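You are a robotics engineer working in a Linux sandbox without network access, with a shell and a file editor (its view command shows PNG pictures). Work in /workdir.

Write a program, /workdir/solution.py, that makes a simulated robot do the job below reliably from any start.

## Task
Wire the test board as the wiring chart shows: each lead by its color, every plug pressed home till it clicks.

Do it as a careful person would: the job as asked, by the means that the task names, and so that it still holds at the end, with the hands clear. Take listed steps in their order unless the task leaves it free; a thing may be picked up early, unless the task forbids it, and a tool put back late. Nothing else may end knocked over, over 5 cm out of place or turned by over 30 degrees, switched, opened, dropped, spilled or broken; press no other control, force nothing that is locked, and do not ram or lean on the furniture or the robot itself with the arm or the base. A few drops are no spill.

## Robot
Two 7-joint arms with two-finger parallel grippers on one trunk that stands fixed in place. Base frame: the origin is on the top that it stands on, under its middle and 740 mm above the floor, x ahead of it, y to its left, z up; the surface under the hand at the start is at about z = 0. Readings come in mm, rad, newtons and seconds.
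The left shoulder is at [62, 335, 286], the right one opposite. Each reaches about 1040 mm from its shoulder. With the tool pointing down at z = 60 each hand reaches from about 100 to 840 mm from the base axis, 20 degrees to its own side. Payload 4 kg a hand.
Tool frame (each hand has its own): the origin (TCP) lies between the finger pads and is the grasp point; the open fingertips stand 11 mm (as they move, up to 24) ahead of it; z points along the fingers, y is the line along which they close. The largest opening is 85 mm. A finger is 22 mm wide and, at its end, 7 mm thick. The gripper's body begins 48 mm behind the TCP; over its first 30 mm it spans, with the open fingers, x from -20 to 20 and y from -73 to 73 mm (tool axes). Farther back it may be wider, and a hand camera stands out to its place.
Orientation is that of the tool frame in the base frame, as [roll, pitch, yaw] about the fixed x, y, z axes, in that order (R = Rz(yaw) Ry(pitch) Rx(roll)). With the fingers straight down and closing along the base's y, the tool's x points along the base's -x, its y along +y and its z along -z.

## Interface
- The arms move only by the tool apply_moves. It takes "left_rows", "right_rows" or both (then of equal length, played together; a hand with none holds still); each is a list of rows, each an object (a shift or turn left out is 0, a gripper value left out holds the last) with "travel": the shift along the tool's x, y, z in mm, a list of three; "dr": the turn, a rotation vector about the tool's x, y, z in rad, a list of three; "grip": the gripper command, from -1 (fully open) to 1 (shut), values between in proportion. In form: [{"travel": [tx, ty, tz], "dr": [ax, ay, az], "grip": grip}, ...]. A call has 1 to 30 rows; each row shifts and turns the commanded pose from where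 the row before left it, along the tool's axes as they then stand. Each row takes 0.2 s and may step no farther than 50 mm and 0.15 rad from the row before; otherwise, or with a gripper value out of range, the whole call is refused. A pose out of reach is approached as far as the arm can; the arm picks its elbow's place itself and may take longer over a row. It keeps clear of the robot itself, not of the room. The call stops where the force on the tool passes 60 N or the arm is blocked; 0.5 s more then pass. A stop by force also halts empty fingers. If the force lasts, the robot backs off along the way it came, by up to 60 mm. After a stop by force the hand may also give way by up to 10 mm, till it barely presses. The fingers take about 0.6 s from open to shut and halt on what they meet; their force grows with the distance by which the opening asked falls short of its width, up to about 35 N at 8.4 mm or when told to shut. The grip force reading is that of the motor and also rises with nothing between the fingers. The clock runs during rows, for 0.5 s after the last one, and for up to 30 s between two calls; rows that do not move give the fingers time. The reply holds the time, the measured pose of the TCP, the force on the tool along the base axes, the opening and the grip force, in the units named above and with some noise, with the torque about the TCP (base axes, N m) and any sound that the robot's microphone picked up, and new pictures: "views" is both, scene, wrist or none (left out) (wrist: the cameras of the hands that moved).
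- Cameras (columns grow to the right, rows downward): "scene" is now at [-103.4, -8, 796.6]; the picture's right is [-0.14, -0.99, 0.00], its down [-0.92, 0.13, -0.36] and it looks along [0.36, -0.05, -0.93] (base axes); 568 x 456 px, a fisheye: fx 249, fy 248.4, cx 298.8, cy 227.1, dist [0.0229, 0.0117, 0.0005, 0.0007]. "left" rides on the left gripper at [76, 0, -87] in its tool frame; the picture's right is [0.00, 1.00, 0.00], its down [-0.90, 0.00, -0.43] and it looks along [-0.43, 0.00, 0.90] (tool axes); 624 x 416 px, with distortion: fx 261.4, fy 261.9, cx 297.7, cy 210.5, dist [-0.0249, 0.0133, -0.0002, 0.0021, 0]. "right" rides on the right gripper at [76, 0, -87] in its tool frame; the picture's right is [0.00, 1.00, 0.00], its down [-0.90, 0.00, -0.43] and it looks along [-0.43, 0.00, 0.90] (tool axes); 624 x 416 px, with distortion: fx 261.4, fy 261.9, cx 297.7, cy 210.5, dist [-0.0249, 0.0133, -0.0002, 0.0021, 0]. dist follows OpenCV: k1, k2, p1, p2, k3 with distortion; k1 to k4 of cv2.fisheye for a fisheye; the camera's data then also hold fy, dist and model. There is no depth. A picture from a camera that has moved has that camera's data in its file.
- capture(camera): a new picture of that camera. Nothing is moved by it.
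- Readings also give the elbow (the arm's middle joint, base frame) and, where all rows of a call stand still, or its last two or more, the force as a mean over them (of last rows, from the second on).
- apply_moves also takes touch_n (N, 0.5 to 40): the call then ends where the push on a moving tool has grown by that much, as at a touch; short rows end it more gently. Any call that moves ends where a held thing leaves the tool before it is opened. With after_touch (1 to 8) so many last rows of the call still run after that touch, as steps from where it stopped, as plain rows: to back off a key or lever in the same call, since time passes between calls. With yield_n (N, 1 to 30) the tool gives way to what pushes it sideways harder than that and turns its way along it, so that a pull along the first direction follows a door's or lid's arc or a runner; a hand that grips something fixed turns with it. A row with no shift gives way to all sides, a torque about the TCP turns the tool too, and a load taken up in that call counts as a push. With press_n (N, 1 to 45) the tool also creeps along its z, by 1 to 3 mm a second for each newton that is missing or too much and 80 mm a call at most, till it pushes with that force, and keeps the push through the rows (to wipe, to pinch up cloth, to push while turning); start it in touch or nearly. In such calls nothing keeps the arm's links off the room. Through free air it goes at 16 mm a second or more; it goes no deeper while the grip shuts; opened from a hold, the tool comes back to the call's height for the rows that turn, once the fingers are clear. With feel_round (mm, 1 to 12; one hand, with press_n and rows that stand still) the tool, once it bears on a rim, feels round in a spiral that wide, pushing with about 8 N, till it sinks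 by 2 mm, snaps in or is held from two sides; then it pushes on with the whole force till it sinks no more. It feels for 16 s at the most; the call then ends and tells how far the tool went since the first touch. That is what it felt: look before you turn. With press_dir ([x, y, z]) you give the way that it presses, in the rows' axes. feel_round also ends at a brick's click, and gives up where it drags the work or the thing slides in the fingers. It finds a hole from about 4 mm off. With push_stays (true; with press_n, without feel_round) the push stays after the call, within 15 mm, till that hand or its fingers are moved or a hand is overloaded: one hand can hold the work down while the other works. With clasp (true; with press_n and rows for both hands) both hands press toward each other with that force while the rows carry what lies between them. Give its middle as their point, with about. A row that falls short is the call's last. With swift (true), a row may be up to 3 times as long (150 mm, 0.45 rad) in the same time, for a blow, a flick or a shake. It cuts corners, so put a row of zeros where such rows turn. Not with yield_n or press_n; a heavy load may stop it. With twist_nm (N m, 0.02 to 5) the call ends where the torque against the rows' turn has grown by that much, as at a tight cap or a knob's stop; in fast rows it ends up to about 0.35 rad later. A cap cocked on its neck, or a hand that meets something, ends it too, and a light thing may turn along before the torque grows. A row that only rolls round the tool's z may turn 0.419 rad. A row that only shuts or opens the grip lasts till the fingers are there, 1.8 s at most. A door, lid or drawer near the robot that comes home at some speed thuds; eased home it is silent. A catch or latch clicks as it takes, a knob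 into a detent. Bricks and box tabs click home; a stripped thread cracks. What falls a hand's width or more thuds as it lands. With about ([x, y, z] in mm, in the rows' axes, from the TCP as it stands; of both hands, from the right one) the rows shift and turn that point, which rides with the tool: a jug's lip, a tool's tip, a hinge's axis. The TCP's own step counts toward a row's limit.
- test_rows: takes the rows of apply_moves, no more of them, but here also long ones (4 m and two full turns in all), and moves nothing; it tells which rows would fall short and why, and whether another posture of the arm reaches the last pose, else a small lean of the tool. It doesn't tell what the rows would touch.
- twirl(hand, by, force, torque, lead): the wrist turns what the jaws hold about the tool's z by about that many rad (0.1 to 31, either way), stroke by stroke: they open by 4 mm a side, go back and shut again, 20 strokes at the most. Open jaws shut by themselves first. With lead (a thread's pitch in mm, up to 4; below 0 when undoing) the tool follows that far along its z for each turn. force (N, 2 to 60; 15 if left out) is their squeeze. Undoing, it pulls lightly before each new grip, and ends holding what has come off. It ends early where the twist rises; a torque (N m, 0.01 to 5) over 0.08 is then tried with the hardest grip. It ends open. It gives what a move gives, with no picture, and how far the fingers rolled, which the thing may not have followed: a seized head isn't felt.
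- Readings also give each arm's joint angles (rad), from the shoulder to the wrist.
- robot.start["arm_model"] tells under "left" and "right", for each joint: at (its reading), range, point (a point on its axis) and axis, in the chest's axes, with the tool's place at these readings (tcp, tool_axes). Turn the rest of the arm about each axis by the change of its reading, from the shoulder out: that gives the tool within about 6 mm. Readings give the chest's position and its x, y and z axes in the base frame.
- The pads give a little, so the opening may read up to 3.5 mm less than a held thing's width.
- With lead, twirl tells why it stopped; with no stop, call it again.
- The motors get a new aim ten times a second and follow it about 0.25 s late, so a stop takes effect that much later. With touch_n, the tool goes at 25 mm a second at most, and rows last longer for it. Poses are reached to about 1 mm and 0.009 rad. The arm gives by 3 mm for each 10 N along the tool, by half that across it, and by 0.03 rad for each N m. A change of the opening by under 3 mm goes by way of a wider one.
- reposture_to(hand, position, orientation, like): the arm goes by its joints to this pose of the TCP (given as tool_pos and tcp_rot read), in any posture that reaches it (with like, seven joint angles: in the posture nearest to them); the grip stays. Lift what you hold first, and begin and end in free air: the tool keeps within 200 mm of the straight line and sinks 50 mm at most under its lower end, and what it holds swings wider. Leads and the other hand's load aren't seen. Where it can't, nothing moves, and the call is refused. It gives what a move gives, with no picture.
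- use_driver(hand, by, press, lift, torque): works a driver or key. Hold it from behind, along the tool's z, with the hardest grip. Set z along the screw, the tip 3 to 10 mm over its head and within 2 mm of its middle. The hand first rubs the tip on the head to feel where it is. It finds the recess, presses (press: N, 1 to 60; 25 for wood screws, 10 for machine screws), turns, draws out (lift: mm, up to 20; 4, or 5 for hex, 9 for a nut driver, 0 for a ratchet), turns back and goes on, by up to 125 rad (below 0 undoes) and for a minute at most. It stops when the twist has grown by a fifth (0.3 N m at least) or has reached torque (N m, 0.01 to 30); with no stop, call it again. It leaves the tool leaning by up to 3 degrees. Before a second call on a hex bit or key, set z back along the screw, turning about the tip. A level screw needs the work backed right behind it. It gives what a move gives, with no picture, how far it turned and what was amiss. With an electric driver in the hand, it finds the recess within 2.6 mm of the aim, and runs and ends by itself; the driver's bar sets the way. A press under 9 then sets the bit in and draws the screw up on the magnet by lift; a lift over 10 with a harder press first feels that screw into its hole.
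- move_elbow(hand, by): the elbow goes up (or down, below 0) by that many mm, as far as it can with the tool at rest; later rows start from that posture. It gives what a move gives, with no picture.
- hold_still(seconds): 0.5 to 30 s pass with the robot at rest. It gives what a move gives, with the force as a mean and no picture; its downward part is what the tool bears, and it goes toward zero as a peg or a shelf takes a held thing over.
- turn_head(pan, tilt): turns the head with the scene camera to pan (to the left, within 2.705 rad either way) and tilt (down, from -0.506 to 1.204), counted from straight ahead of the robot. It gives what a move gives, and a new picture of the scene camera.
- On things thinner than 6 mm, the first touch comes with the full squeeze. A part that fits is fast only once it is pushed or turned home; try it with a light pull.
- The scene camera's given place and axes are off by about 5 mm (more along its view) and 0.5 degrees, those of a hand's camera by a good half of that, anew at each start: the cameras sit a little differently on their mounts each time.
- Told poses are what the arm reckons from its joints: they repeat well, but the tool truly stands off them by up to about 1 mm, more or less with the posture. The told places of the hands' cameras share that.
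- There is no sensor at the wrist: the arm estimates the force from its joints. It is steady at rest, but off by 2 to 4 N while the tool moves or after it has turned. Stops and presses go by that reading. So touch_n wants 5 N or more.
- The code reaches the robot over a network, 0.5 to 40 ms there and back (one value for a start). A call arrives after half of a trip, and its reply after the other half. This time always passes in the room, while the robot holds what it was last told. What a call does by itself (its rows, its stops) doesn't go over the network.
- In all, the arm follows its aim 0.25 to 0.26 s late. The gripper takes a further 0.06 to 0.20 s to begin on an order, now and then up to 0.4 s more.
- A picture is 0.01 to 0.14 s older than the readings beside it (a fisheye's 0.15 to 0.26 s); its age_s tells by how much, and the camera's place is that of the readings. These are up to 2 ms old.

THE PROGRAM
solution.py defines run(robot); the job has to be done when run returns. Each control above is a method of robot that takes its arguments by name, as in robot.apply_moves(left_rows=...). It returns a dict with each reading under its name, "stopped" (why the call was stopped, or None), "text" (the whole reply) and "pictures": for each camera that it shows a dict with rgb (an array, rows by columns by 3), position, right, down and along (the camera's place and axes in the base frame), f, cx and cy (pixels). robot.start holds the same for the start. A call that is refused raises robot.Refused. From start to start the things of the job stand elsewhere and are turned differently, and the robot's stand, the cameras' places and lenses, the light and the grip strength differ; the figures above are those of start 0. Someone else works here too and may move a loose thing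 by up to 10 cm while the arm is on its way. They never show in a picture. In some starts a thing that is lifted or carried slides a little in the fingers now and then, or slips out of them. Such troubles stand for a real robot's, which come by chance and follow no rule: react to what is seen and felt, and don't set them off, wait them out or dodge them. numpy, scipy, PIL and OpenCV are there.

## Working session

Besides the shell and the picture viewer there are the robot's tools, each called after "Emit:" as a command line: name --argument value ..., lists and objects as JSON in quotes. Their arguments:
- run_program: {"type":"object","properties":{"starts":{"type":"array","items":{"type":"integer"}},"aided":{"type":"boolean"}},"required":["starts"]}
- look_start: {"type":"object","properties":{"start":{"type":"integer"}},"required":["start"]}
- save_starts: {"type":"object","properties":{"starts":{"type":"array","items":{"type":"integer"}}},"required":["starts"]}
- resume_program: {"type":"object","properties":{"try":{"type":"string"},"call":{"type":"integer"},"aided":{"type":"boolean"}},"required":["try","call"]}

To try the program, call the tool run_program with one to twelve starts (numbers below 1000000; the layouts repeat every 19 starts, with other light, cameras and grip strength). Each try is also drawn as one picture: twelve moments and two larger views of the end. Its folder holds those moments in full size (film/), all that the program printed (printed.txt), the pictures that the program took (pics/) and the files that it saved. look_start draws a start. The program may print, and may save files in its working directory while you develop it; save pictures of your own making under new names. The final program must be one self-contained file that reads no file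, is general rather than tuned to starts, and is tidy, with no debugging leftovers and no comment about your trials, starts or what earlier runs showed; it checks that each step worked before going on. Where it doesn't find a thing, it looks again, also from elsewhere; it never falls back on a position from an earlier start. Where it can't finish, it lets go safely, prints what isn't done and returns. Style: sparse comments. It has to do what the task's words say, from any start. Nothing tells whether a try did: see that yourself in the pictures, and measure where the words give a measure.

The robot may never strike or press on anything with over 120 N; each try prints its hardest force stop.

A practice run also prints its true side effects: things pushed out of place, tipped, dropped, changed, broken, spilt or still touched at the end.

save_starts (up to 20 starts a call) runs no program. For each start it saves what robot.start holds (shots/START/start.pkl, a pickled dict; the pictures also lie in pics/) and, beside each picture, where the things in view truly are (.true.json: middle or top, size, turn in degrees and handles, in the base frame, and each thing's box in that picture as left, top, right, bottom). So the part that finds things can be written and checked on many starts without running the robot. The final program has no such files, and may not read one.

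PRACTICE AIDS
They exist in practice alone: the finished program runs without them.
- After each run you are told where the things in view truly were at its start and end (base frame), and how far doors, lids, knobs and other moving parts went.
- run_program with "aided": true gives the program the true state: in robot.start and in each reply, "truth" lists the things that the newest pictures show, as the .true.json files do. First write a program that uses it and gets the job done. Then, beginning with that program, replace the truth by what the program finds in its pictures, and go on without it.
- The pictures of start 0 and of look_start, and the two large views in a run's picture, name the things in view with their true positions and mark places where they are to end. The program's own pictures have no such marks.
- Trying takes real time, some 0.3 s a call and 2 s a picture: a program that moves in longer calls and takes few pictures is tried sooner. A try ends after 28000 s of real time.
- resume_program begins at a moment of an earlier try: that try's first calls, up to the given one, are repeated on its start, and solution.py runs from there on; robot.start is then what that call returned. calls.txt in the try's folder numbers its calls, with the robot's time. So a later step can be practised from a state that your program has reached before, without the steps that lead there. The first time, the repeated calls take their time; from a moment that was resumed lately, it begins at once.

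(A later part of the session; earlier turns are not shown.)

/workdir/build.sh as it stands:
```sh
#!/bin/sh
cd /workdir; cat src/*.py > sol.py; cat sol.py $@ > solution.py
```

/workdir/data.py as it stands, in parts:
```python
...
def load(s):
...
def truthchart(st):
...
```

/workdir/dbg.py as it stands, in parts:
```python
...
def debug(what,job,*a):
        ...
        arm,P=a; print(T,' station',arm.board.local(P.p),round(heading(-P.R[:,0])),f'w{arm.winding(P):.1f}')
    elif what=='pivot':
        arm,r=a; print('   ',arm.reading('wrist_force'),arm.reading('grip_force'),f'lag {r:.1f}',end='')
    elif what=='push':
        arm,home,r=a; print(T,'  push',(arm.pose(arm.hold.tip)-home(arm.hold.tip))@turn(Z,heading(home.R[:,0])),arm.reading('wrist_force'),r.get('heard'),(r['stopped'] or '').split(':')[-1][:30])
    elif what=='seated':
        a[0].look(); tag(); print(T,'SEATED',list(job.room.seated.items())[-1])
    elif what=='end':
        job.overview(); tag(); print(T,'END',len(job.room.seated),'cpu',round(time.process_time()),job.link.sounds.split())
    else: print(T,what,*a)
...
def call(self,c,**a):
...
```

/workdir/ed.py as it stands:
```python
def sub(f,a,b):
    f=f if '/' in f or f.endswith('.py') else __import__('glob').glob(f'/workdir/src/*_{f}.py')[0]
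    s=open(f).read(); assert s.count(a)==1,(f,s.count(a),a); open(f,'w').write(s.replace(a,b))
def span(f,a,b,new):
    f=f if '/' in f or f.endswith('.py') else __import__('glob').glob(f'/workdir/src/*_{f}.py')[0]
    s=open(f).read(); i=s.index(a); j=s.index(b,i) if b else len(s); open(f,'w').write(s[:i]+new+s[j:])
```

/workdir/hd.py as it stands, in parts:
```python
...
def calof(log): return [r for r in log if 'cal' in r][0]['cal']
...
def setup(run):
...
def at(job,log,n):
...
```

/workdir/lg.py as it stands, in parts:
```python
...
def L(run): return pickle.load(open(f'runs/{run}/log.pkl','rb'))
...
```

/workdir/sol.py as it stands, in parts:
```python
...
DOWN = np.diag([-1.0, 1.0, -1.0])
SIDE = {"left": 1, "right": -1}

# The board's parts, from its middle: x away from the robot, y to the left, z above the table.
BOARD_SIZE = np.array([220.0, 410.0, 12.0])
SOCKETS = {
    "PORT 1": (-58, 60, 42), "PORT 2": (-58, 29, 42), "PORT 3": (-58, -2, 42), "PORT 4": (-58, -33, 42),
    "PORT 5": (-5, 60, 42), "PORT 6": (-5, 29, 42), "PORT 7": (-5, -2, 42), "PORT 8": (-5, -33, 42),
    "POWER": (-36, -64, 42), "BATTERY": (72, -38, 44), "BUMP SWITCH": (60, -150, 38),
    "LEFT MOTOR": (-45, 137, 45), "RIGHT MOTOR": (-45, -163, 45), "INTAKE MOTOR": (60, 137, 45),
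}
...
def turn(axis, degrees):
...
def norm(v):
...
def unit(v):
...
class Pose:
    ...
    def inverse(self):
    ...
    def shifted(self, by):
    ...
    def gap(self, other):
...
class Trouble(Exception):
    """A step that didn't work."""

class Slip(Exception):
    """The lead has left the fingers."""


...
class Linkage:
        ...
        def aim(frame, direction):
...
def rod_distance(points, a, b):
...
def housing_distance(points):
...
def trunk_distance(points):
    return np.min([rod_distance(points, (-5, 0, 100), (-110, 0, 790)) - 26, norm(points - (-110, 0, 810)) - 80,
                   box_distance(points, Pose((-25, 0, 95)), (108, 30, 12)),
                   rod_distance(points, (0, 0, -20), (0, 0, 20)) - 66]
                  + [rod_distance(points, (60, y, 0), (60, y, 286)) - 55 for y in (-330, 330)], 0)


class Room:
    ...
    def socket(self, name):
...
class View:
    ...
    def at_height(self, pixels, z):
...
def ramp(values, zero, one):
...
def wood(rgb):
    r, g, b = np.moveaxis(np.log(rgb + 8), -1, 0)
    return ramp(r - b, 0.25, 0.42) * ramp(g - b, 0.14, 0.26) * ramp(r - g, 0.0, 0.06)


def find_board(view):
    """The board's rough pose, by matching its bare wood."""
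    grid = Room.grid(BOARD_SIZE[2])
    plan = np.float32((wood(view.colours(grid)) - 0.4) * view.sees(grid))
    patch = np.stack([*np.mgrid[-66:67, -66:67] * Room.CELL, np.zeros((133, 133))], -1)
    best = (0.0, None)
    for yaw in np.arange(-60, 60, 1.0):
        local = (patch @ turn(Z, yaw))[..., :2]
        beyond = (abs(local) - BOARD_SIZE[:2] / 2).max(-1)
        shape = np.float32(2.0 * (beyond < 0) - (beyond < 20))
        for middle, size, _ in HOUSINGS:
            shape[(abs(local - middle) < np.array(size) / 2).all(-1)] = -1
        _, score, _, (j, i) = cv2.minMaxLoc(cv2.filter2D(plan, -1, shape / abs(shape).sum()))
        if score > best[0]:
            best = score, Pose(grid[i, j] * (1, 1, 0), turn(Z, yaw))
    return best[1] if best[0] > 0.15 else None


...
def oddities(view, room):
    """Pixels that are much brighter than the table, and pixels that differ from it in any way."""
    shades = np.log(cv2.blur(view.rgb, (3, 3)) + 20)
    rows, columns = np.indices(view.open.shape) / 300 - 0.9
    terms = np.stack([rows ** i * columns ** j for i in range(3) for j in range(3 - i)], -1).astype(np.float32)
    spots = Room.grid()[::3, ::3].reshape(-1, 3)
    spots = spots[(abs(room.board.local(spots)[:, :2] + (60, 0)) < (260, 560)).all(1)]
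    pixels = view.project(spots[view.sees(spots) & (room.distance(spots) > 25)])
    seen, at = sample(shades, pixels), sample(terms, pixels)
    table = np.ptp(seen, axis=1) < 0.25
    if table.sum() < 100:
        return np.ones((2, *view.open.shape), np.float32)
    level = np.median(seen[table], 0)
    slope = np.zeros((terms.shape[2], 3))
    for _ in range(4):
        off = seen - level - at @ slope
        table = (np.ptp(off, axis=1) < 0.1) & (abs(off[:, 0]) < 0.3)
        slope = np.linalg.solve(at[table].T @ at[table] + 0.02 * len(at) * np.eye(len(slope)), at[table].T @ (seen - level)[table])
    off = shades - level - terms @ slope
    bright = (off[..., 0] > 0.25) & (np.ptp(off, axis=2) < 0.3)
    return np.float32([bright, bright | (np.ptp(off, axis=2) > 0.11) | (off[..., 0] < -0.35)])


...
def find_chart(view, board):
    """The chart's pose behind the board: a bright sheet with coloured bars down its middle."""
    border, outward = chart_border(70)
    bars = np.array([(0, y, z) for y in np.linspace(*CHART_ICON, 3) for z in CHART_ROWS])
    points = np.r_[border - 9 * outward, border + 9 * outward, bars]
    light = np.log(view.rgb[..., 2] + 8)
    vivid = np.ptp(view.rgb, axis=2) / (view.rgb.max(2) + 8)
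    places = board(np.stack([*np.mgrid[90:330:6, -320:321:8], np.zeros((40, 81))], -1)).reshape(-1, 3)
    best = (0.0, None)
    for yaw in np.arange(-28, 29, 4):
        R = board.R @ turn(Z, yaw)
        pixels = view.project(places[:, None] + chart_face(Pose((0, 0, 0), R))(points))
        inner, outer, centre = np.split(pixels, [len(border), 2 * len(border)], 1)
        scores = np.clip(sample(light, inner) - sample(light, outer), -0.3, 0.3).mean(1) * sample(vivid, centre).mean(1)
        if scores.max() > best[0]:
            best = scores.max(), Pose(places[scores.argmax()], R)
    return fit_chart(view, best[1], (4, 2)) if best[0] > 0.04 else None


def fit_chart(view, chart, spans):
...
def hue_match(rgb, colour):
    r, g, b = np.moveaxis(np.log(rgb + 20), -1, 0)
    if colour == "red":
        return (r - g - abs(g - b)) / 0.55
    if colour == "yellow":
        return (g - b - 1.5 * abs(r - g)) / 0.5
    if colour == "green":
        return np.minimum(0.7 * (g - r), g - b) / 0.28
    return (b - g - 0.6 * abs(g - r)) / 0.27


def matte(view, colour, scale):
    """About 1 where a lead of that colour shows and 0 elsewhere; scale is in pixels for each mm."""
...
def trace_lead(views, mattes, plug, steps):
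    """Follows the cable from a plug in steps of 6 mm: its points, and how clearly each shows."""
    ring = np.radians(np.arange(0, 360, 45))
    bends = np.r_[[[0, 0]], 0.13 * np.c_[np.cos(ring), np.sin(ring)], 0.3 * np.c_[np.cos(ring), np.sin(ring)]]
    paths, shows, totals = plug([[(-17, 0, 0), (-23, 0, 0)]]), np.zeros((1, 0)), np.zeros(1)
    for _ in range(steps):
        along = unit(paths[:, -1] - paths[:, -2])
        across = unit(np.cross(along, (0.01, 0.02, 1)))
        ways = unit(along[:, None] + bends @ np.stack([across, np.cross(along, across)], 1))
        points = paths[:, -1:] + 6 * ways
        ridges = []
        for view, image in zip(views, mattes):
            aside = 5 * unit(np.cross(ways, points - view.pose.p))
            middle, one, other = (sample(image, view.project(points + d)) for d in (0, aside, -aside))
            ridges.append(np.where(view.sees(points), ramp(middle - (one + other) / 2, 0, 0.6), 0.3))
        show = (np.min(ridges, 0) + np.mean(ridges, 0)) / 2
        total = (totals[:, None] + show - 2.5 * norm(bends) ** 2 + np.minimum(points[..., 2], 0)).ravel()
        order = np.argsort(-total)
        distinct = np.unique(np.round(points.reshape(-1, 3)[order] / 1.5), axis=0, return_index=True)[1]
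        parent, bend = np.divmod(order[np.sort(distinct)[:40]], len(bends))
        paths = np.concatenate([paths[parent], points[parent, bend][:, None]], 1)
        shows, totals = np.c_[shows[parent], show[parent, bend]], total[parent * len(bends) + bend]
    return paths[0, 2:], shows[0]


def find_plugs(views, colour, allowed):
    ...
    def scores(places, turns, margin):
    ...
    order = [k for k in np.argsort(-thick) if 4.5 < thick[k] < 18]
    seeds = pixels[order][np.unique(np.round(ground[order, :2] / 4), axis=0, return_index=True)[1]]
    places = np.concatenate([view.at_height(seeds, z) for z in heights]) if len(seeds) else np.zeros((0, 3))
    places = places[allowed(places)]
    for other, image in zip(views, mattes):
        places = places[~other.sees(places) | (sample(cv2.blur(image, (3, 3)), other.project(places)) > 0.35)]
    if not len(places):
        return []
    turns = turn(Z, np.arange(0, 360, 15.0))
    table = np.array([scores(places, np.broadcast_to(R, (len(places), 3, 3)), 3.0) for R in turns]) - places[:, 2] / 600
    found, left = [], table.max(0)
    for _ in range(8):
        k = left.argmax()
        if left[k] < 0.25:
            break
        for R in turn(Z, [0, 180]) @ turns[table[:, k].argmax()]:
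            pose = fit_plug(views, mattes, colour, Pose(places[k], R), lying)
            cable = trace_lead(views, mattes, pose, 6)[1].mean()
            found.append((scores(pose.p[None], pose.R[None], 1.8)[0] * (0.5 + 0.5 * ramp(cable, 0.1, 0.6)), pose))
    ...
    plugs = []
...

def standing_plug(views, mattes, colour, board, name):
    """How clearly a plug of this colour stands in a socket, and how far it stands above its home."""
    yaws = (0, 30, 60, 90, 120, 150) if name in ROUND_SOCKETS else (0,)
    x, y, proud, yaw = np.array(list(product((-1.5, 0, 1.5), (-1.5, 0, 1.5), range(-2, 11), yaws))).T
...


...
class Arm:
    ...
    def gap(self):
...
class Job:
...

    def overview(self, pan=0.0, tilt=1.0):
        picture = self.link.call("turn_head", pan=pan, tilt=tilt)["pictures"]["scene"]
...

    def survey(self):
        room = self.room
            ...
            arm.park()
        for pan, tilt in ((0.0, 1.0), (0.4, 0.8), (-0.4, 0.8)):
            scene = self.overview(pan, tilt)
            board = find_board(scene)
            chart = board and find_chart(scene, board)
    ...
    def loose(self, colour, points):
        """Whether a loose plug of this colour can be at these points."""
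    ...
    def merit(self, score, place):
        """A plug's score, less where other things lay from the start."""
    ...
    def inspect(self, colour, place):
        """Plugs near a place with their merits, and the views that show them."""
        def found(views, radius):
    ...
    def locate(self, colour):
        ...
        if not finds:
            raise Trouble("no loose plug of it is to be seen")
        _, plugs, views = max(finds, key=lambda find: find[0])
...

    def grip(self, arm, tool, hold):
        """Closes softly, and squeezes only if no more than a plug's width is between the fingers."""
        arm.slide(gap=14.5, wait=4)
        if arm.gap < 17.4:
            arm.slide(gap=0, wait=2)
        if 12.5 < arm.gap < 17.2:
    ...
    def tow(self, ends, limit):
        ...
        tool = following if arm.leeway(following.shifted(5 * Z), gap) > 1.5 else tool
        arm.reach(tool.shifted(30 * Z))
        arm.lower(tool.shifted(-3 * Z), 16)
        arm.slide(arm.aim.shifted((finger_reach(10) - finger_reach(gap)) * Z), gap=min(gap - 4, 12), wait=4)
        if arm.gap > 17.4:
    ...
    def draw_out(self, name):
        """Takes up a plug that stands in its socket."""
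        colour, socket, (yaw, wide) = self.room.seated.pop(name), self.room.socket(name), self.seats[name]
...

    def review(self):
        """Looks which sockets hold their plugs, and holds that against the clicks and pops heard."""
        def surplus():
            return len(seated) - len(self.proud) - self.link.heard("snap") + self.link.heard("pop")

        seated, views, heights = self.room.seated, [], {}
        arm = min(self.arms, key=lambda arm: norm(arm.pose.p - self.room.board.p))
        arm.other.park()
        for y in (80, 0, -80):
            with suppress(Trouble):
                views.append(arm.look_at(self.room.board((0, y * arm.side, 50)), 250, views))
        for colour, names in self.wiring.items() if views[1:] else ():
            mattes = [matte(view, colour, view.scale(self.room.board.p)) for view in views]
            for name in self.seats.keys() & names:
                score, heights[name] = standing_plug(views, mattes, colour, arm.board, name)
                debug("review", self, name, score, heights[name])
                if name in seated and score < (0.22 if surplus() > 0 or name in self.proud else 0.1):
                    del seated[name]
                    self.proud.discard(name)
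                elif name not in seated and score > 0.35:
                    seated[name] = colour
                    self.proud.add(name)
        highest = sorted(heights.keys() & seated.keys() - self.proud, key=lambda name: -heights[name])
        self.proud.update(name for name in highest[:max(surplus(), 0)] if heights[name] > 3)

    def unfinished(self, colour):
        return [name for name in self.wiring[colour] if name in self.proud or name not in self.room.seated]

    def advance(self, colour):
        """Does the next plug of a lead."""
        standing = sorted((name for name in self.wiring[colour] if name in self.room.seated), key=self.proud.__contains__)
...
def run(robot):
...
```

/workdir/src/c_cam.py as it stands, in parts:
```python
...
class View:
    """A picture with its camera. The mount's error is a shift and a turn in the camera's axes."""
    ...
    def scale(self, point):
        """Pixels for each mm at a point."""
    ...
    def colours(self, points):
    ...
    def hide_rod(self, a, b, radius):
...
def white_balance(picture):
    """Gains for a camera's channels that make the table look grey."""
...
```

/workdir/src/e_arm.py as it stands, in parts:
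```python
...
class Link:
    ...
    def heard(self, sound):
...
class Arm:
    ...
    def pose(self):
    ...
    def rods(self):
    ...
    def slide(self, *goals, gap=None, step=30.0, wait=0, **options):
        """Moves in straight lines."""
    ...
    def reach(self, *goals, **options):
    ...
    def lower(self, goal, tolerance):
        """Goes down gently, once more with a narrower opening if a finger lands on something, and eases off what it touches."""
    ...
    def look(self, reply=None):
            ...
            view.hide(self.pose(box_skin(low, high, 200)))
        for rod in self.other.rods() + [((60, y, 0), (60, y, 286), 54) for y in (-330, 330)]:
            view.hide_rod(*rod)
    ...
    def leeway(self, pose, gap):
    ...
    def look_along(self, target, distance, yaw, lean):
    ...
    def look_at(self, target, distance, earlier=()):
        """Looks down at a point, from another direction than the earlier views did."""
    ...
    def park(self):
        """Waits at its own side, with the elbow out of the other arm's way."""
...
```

```bash
cd /workdir && python3 - <<'E'
from ed import *
sub('plug','(g - b - 1.5 * abs(r - g)) / 0.5','(g - b - 1.5 * abs(r - g)) / 0.46')
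sub('plug','g - b) / 0.28','g - b) / 0.27')
sub('plug','abs(g - r)) / 0.27','abs(g - r)) / 0.29')
E
./build.sh dbg.py
cat > t24.py <<'E'
from hd import *
import glob,sol
rows=[]
items=[(f.split('/')[1],pickle.load(open(f,'rb'))) for f in sorted(glob.glob('shots/*/start.pkl'),key=lambda f:int(f.split('/')[1]))]
for d in sorted(glob.glob('runs/01[78]_*')):
    st,log=L(d[5:]); r=[r for r in log if 'scene' in r['pictures']][0]; r=dict(r,truth=st['truth']); items.append((d[5:],r))
out=[]
for name,st in items:
    t=[t for t in st['truth'] if t['name']=='test board']
    if not t: continue
    out.append((name,{'pictures':{h:st['pictures'][h] for h in st['pictures']},'truth':st['truth']}))
    B=Pose(t[0]['centre'][:2]+[0],turn(Z,t[0]['yaw']+90))
    p=st['pictures']['scene']; v=View(p,white_balance(p))
    g=np.stack([*np.mgrid[-105:106:3,-200:201:3],np.full((71,134),12)],-1).reshape(-1,3)
    g=g[housing_distance(g)>14]
    L_=np.log(v.colours(B(g))+8); rb=L_[:,0]-L_[:,2]
    rows.append((name,*(100*np.percentile(rb,[50,75,90])),100*np.percentile(L_[:,1]-L_[:,2],75),100*np.percentile(L_[:,0]-L_[:,1],75)))
pickle.dump(out,open('v/scenes.pkl','wb'))
a=np.array([r[1:] for r in rows]); print(len(a),np.percentile(a,[0,2,10,50,90,100],axis=0).round())
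for r in sorted(rows,key=lambda r:r[2])[:8]: print(r[0],np.round(r[1:]))
E
python3 t24.py; python3 -c "
import pickle;st=pickle.load(open('/workdir/shots/60/start.pkl','rb'));print([(t['name'],t['centre'],t['yaw']) for t in st['truth'] if 'oard' in t['name'] or 'chart' in t['name']])"
```

```text
Traceback (most recent call last):
  File "/workdir/t24.py", line 9, in <module>
    t=[t for t in st['truth'] if t['name']=='test board']
                  ~~^^^^^^^^^
KeyError: 'truth'
Traceback (most recent call last):
  File "<string>", line 2, in <module>
    import pickle;st=pickle.load(open('/workdir/shots/60/start.pkl','rb'));print([(t['name'],t['centre'],t['yaw']) for t in st['truth'] if 'oard' in t['name'] or 'chart' in t['name']])
                                                                                                                            ~~^^^^^^^^^
KeyError: 'truth'
```

```bash
cd /workdir && python3 -c "
import json;t=json.load(open('shots/60/pics/000_scene.true.json'));print(type(t)); t=t if isinstance(t,list) else t[[k for k in t if isinstance(t[k],list)][0]]; print([(x['name'],x.get('centre'),x.get('yaw')) for x in t])"; head -c 300 shots/60/pics/000_scene.true.json
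```

```text
<class 'dict'>
[('red lead', [284.0, -265.0, 3.0], None), ('yellow lead', [303.0, 198.0, 12.0], None), ('yellow plug', [197.0, 167.0, 7.0], -66.0), ('yellow plug', [214.0, 129.0, 7.0], -65.0), ('green lead', [286.0, -209.0, 15.0], None), ('green plug', [207.0, -131.0, 7.0], -84.0), ('green plug', [212.0, -173.0, 7.0], -83.0), ('blue lead', [362.0, 266.0, 3.0], None), ('blue plug', [261.0, 322.0, 7.0], -109.0), ('blue plug', [248.0, 282.0, 7.0], -109.0), ('white lead', [237.0, -455.0, 3.0], None), ('wiring chart', [606.0, 21.0, 133.0], -91.0)]
{"time_s": 0.0, "things": [{"name": "red lead", "centre": [284.0, -265.0, 3.0], "corners": [[191.0, -270.0, 7.0], [355.0, -293.0, 2.0], [364.0, -262.0, 2.0], [199.0, -229.0, 7.0]], "top_z": 7.0, "box": [284, 173, 311, 212]}, {"name": "yellow lead", "centre": [303.0, 198.0, 12.0], "corners": [[218.0,
```

```bash
cd /workdir && cat > t24.py <<'E'
from hd import *
import glob,sol,json
from data import truthchart
rows=[]; rel={}
items=[]
for d in sorted(glob.glob('runs/01[3478]_*')):
    st,log=L(d[5:]); s=int(d[14:]); r=[r for r in log if 'scene' in r['pictures']][0]
    if any('cal' in x for x in log): rel[s%19]=truthchart(st).inverse()@Pose(*calof(log)['left'][:2])
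    if d[7] in '78': items.append((d[5:],s,r['pictures'],truthchart(st)))
for f in sorted(glob.glob('shots/*/start.pkl'),key=lambda f:int(f.split('/')[1])):
    s=int(f.split('/')[1]); T=json.load(open(f'shots/{s}/pics/000_scene.true.json'))['things']
    if any(t['name']=='wiring chart' for t in T): items.append((str(s),s,pickle.load(open(f,'rb'))['pictures'],truthchart({'truth':T})))
out=[(n,P,C@rel[s%19],C) for n,s,P,C in items if s%19 in rel]
pickle.dump([(n,P,(B.p,B.R),(C.p,C.R)) for n,P,B,C in out],open('v/scenes.pkl','wb'))
for name,P,B,C in out:
    p=P['scene']; v=View(p,white_balance(p))
    g=np.stack([*np.mgrid[-105:106:3,-200:201:3],np.full((71,134),12)],-1).reshape(-1,3)
    g=g[housing_distance(g)>14]
    L_=np.log(v.colours(B(g))+8); rb=L_[:,0]-L_[:,2]
    rows.append((name,*(100*np.percentile(rb,[50,75,90])),100*np.percentile(L_[:,1]-L_[:,2],75),100*np.percentile(L_[:,0]-L_[:,1],75)))
a=np.array([r[1:] for r in rows]); print(len(a),len(rel),np.percentile(a,[0,2,10,50,90,100],axis=0).round())
for r in sorted(rows,key=lambda r:r[2])[:8]: print(r[0],np.round(r[1:]))
E
python3 t24.py
```

```text
184 19 [[24. 32. 38. 30.  2.]
 [41. 50. 54. 31. 19.]
 [43. 51. 55. 32. 20.]
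 [46. 53. 57. 33. 20.]
 [48. 55. 59. 34. 21.]
 [51. 58. 61. 36. 23.]]
117 [24. 32. 38. 30.  2.]
61 [41. 50. 54. 31. 19.]
018_start29 [42. 50. 53. 31. 19.]
92 [40. 50. 54. 31. 19.]
84 [43. 50. 54. 31. 19.]
105 [44. 51. 55. 31. 20.]
190 [43. 51. 55. 32. 19.]
69 [43. 51. 55. 32. 19.]
```

```bash
cd /workdir && python3 - <<'E'
from ed import *
sub('cam','ramp(r - b, 0.25, 0.42) * ramp(g - b, 0.14, 0.26) * ramp(r - g, 0.0, 0.06)','ramp(r - b, 0.15, 0.33) * ramp(g - b, 0.1, 0.22) * ramp(r - g, -0.08, -0.02)')
E
./build.sh dbg.py
cat > t25.py <<'E'
from hd import *
import sol,inspect
from multiprocessing import Pool
src=inspect.getsource(find_board).replace('return best[1] if best[0] > 0.15 else None','return best')+inspect.getsource(find_chart).replace('return fit_chart(view, best[1], (4, 2)) if best[0] > 0.04 else None','return best[0],fit_chart(view, best[1], (4, 2))')
exec(src)
def f(a):
    name,P,B,C=a; B,C=Pose(*B),Pose(*C); p=P['scene']; v=View(p,white_balance(p))
    s,b=find_board(v); sc,c=find_chart(v,b)
    return name,100*s,*b.gap(B),100*sc,*c.gap(C)
rows=Pool(2).map(f,pickle.load(open('v/scenes.pkl','rb')))
for R in (rows[:24],rows[24:]):
    a=np.array([r[1:] for r in R]); print(np.percentile(a,[0,2,10,50,90,98,100],axis=0).round(1))
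for r in rows:
    if r[1]<22 or r[2]>20 or r[4]<6 or r[5]>25 or r[0] in('117','018_start29'): print(r[0],np.round(r[1:],1))
E
time python3 t25.py
```

```text
[[25.6  3.3  0.   6.5  3.3  0.1]
 [25.9  3.3  0.   6.7  3.5  0.1]
 [26.5  4.3  0.   6.8  4.3  0.2]
 [27.8  7.6  0.1  8.5 10.3  0.5]
 [29.2 13.9  0.4  9.4 16.5  1. ]
 [30.2 16.6  0.8  9.7 20.4  1.5]
 [30.4 17.9  0.8  9.9 23.5  1.5]]
[[15.4  0.7  0.   3.3  0.5  0. ]
 [24.9  1.3  0.   4.9  2.2  0. ]
 [26.2  3.7  0.   6.   4.1  0.1]
 [27.8  8.6  0.1  7.7 10.9  0.4]
 [29.3 15.1  0.4  9.1 18.4  1.2]
 [29.9 20.8  1.7 10.1 24.   1.9]
 [30.5 25.8  2.3 10.7 32.7  3. ]]
018_start29 [28.1  8.8  0.   8.4  9.5  0.4]
5 [26.7  5.1  0.1  5.4  9.6  0.7]
10 [26.7  1.3  0.   5.4  6.1  1.1]
62 [27.3 22.8  0.1  7.4 23.7  0.1]
73 [25.7 25.8  0.   7.2 32.7  0.5]
78 [27.1 20.6  0.1  9.1 23.6  0.1]
82 [26.  21.3  0.3  5.2 27.5  0.1]
100 [24.8 13.   0.1  4.7 19.4  0.9]
117 [15.4  5.1  2.3  3.3  2.1  0.7]
118 [24.9 18.3  0.2  6.8 25.2  1.9]
119 [25.3 14.   0.1  5.8 18.8  1.6]
129 [26.6  8.8  0.1  4.9 12.6  0.9]
135 [27.2 20.6  0.1  8.3 24.1  0.3]
147 [28.9  5.3  0.   6.   2.9  0.4]
151 [27.1  4.7  0.1  5.4  8.8  0. ]
155 [28.4 20.9  0.3  6.9 23.5  0.5]
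163 [27.6  2.2  0.3  4.5  5.2  0.5]
165 [26.8  8.3  0.   5.9 11.1  1.5]
168 [26.8 14.5  0.   5.8 18.3  0.6]
176 [26.8  9.1  0.1  5.8 10.6  1.2]
181 [26.2 13.8  0.   5.5 17.2  2.3]
185 [27.  12.7  0.   5.9 20.8  1. ]
real	1m46.264s
user	3m25.498s
sys	0m2.579s
```

```bash
cd /workdir && python3 - <<'E'
from ed import *
import re,glob
sub('cam','if best[0] > 0.15 else None','if best[0] > 0.11 else None')
sub('chart','if best[0] > 0.04 else None','if best[0] > 0.025 else None')
sub('board','''    bright = (off[..., 0] > 0.25) & (np.ptp(off, axis=2) < 0.3)''','''    bright = (off[..., 0] > np.where(view.rgb[..., 0] > 245, 0.1, 0.25)) & (np.ptp(off, axis=2) < 0.3)''')
span('job','    def overview(self','    def survey','''    def overviews(self):
        """Views of the whole table: first by the head, then by the hands."""
        for pan, tilt in ((0.0, 1.0), (0.4, 0.8), (-0.4, 0.8)):
            picture = self.link.call("turn_head", pan=pan, tilt=tilt)["pictures"]["scene"]
            view = View(picture, white_balance(picture))
            for rod in self.left.rods() + self.right.rods() + PILLARS:
                view.hide_rod(*rod)
            yield view
        for arm in self.arms:
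            view = arm.look_along((420, 0, 0), 580, 180 - 20 * arm.side, 10)
            arm.park()
            yield view

''')
sub('job','''        for pan, tilt in ((0.0, 1.0), (0.4, 0.8), (-0.4, 0.8)):
            scene = self.overview(pan, tilt)
''','''        for scene in self.overviews():
''')
sub('arm','self.other.rods() + [((60, y, 0), (60, y, 286), 54) for y in (-330, 330)]','self.other.rods() + PILLARS')
sub('kin','[rod_distance(points, (60, y, 0), (60, y, 286)) - 55 for y in (-330, 330)]','[rod_distance(points, a, b) - radius for a, b, radius in PILLARS]')
sub('head','''SIDE = {"left": 1, "right": -1}
''','''SIDE = {"left": 1, "right": -1}
PILLARS = [((60, y, 0), (60, y, 286), 55) for y in (-330, 330)]  # the arms' feet: two ends and a radius
''')
sub('head','''class Slip(Exception):
    """The lead has left the fingers."""''','''class Lost(Exception):
    """A plug has left the fingers, or isn't to be found."""''')
for f in glob.glob('src/*.py'):
    s=open(f).read(); open(f,'w').write(re.sub(r'\bSlip\b','Lost',s))
sub('job','raise Trouble("no loose plug of it is to be seen")','raise Lost("no loose plug of it is to be seen")')
sub('plug','''def standing_plug(views, mattes, colour, board, name):
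    """How clearly a plug of this colour stands in a socket, and how far it stands above its home."""
''','''def standing_plug(views, colour, board, name):
    """How clearly a plug of this colour stands in a socket, and how far it stands above its home."""
    mattes = [matte(view, colour, view.scale(board(SOCKETS[name]))) for view in views]
''')
span('job','    def review(self','        highest = sorted','''    def review(self):
        """Looks which sockets hold their plugs, and holds that against the clicks and pops heard."""
        def surplus():
            return len(seated) - len(self.proud) - self.link.heard("snap") + self.link.heard("pop")

        def looks(places, distance):
            taken = []
            for place in places:
                with suppress(Trouble):
                    taken.append(arm.look_at(place, distance, taken))
            return taken

        seated, heights = self.room.seated, {}
        arm = min(self.arms, key=lambda arm: norm(arm.pose.p - self.room.board.p))
        arm.other.park()
        views = looks(self.room.board([(0, y * arm.side, 50) for y in (80, 0, -80)]), 250)
        for colour, names in self.wiring.items() if views[1:] else ():
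            for name in self.seats.keys() & names:
                score, heights[name] = standing_plug(views, colour, arm.board, name)
                debug("review", self, name, score, heights[name])
                if name in seated and score < 0.3 and len(closer := looks([self.room.socket(name) + 12 * Z] * 2, 220)) > 1:
                    score, heights[name] = max((score, heights[name]), standing_plug(closer, colour, arm.board, name))
                    debug("review", self, name + "*", *standing_plug(closer, colour, arm.board, name))
                if name in seated and score < (0.22 if surplus() > 0 or name in self.proud else 0.1):
                    del seated[name]
                    self.proud.discard(name)
                elif name not in seated and score > 0.35:
                    seated[name] = colour
                    self.proud.update([name] if surplus() > 0 else [])
''')
sub('job','''    def grip(self, arm, tool, hold):''','''    def grip(self, arm, tool, hold, widest=17.4):''')
sub('job','''        if arm.gap < 17.4:
            arm.slide(gap=0, wait=2)''','''        if arm.gap < widest:
            arm.slide(gap=0, wait=2)''')
sub('job','''        """Takes up a plug that stands in its socket."""''','''        """Takes up a plug that stands in its socket. The fingers go down beside it, clear of its cable."""''')
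sub('job','''            arm.reach(tool.shifted(30 * Z))
            arm.lower(tool, 5)
            if not self.grip(arm, tool, hold):''','''            shifts = np.outer((24, 16, 8), unit(tool.R[:, 0] * (1, 1, 0)))
            shift = next((shift for shift in shifts if arm.leeway(tool.shifted(shift), 24) > 1), np.zeros(3))
            arm.reach(arm.aim.shifted(shift), tool.shifted(shift + 30 * Z))
            arm.lower(tool.shifted(shift), 5)
            arm.reach(arm.aim.shifted(-shift), step=3, touch_n=10)
            if not self.grip(arm, tool, hold, 19.5):''')
sub('dbg.py','job.overview()','next(job.overviews())')
E
./build.sh dbg.py; python3 cr.py 7 45 018_start31:393,344,23:451-464 018_start20:351,110,30:466-476
```

```text
(no output)
```

View /workdir/v/a.png

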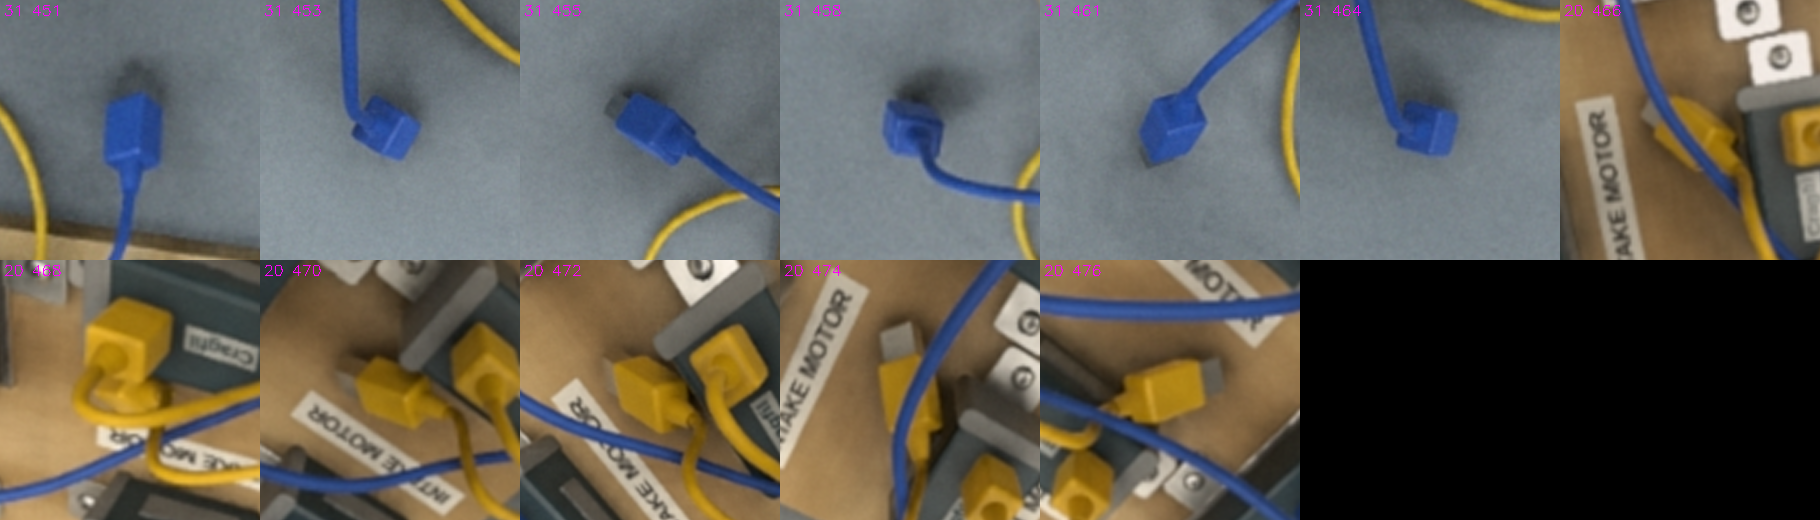

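```bash
cd /workdir && cp sol.py v/sol_old.py && python3 - <<'E'
from ed import *
sub('plug','''    bends = np.r_[[[0, 0]], 0.13 * np.c_[np.cos(ring), np.sin(ring)], 0.3 * np.c_[np.cos(ring), np.sin(ring)]]''','''    bends = np.concatenate([[(0, 0)]] + [bend * np.c_[np.cos(ring), np.sin(ring)] for bend in (0.13, 0.3, 0.6)])''')
sub('plug','''    for _ in range(steps):
        along''','''    for step in range(steps):
        along''')
sub('plug','''show - 2.5 * norm(bends) ** 2 +''','''show - min(1 + step / 2, 2.5) * norm(bends) ** 2 +''')
sub('plug','''    turns = turn(Z, np.arange(0, 360, 15.0))
    table = np.array([scores(places, np.broadcast_to(R, (len(places), 3, 3)), 3.0) for R in turns]) - places[:, 2] / 600
''','''    turns = np.r_[turn(Z, np.arange(0, 360, 15.0)), turn(Z, np.arange(0, 360, 24.0)) @ turn(Y, 50)]
    table = np.array([scores(places, np.broadcast_to(R, (len(places), 3, 3)), 3.0) for R in turns]) - places[:, 2] / 600
    table += np.outer(turns[:, 2, 0], np.where(places[:, 2] > 15, 0.06, 1))
''')
sub('plug','''        for R in turn(Z, [0, 180]) @ turns[table[:, k].argmax()]:''','''        for R in turns[table[:, k].argmax()] @ turn(Z, [0, 180]):''')
E
./build.sh dbg.py
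cat > t26.py <<'E'
from hd import *
import glob,time,importlib.util
from multiprocessing import Pool
sp=importlib.util.spec_from_file_location('old','v/sol_old.py'); old=importlib.util.module_from_spec(sp); sp.loader.exec_module(old)
def f(run):
    job,log,V=setup(run); out=[]
    for k,r in enumerate(log):
        if r['tag']!='inspect': continue
        rs=log[k-2:k+1] if log[k-1]['tag']=='inspect' else log[k-1:k+1]
        at(job,log,r['n']); job.room.seated=r['seated']; c=r['colour']; views=[V(x) for x in rs]
        place=views[-1].at_height(np.array([298.,150]),15); al=lambda p:job.loose(c,p)&(norm(p-place)<170)
        T=[np.array(t['centre']) for x in rs for t in x.get('truth',[]) if t['name']==c+' plug']
        row=[run[9:],r['n'],c,[(s,p,R) for s,p,R in r['plugs'][:1]]]; ts=[]
        for F in (old.find_plugs,find_plugs):
            t=time.process_time(); P=sorted([(job.merit(s,p.p),p.p,p.R) for s,p in F(views,c,al)],key=lambda x:-x[0]); row.append(P[:1]); ts.append(time.process_time()-t)
        out.append(row+[T,ts])
    return out
runs=[d[5:] for d in sorted(glob.glob('runs/01[78]_*')) if d[-2:]!='29']
rows=sum(Pool(2).map(f,runs,1),[]); pickle.dump(rows,open('v/t26.pkl','wb'))
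print(len(rows),np.mean([r[-1] for r in rows],0),np.max([r[-1] for r in rows],0))
S=np.array([[P[0][0] if P else 0 for P in r[3:6]] for r in rows]); print((100*S.mean(0)),(S>.7).sum(0),(S>.5).sum(0))
for r,s in zip(rows,S):
    if np.ptp(s)>.1 and s.max()>.45:
        print(*r[:3],[f"{P[0][0]:.2f} e{min([norm(P[0][1]-t) for t in r[6]]+[999]):.0f} z{P[0][1][2]:.0f} p{P[0][2][2,0]:.1f}" if P else '-' for P in r[3:6]])
E
time python3 t26.py
```

```text
Still running in the background as job /tmp/bash_jobs.1000/197f85984434 (pid 8481).
```

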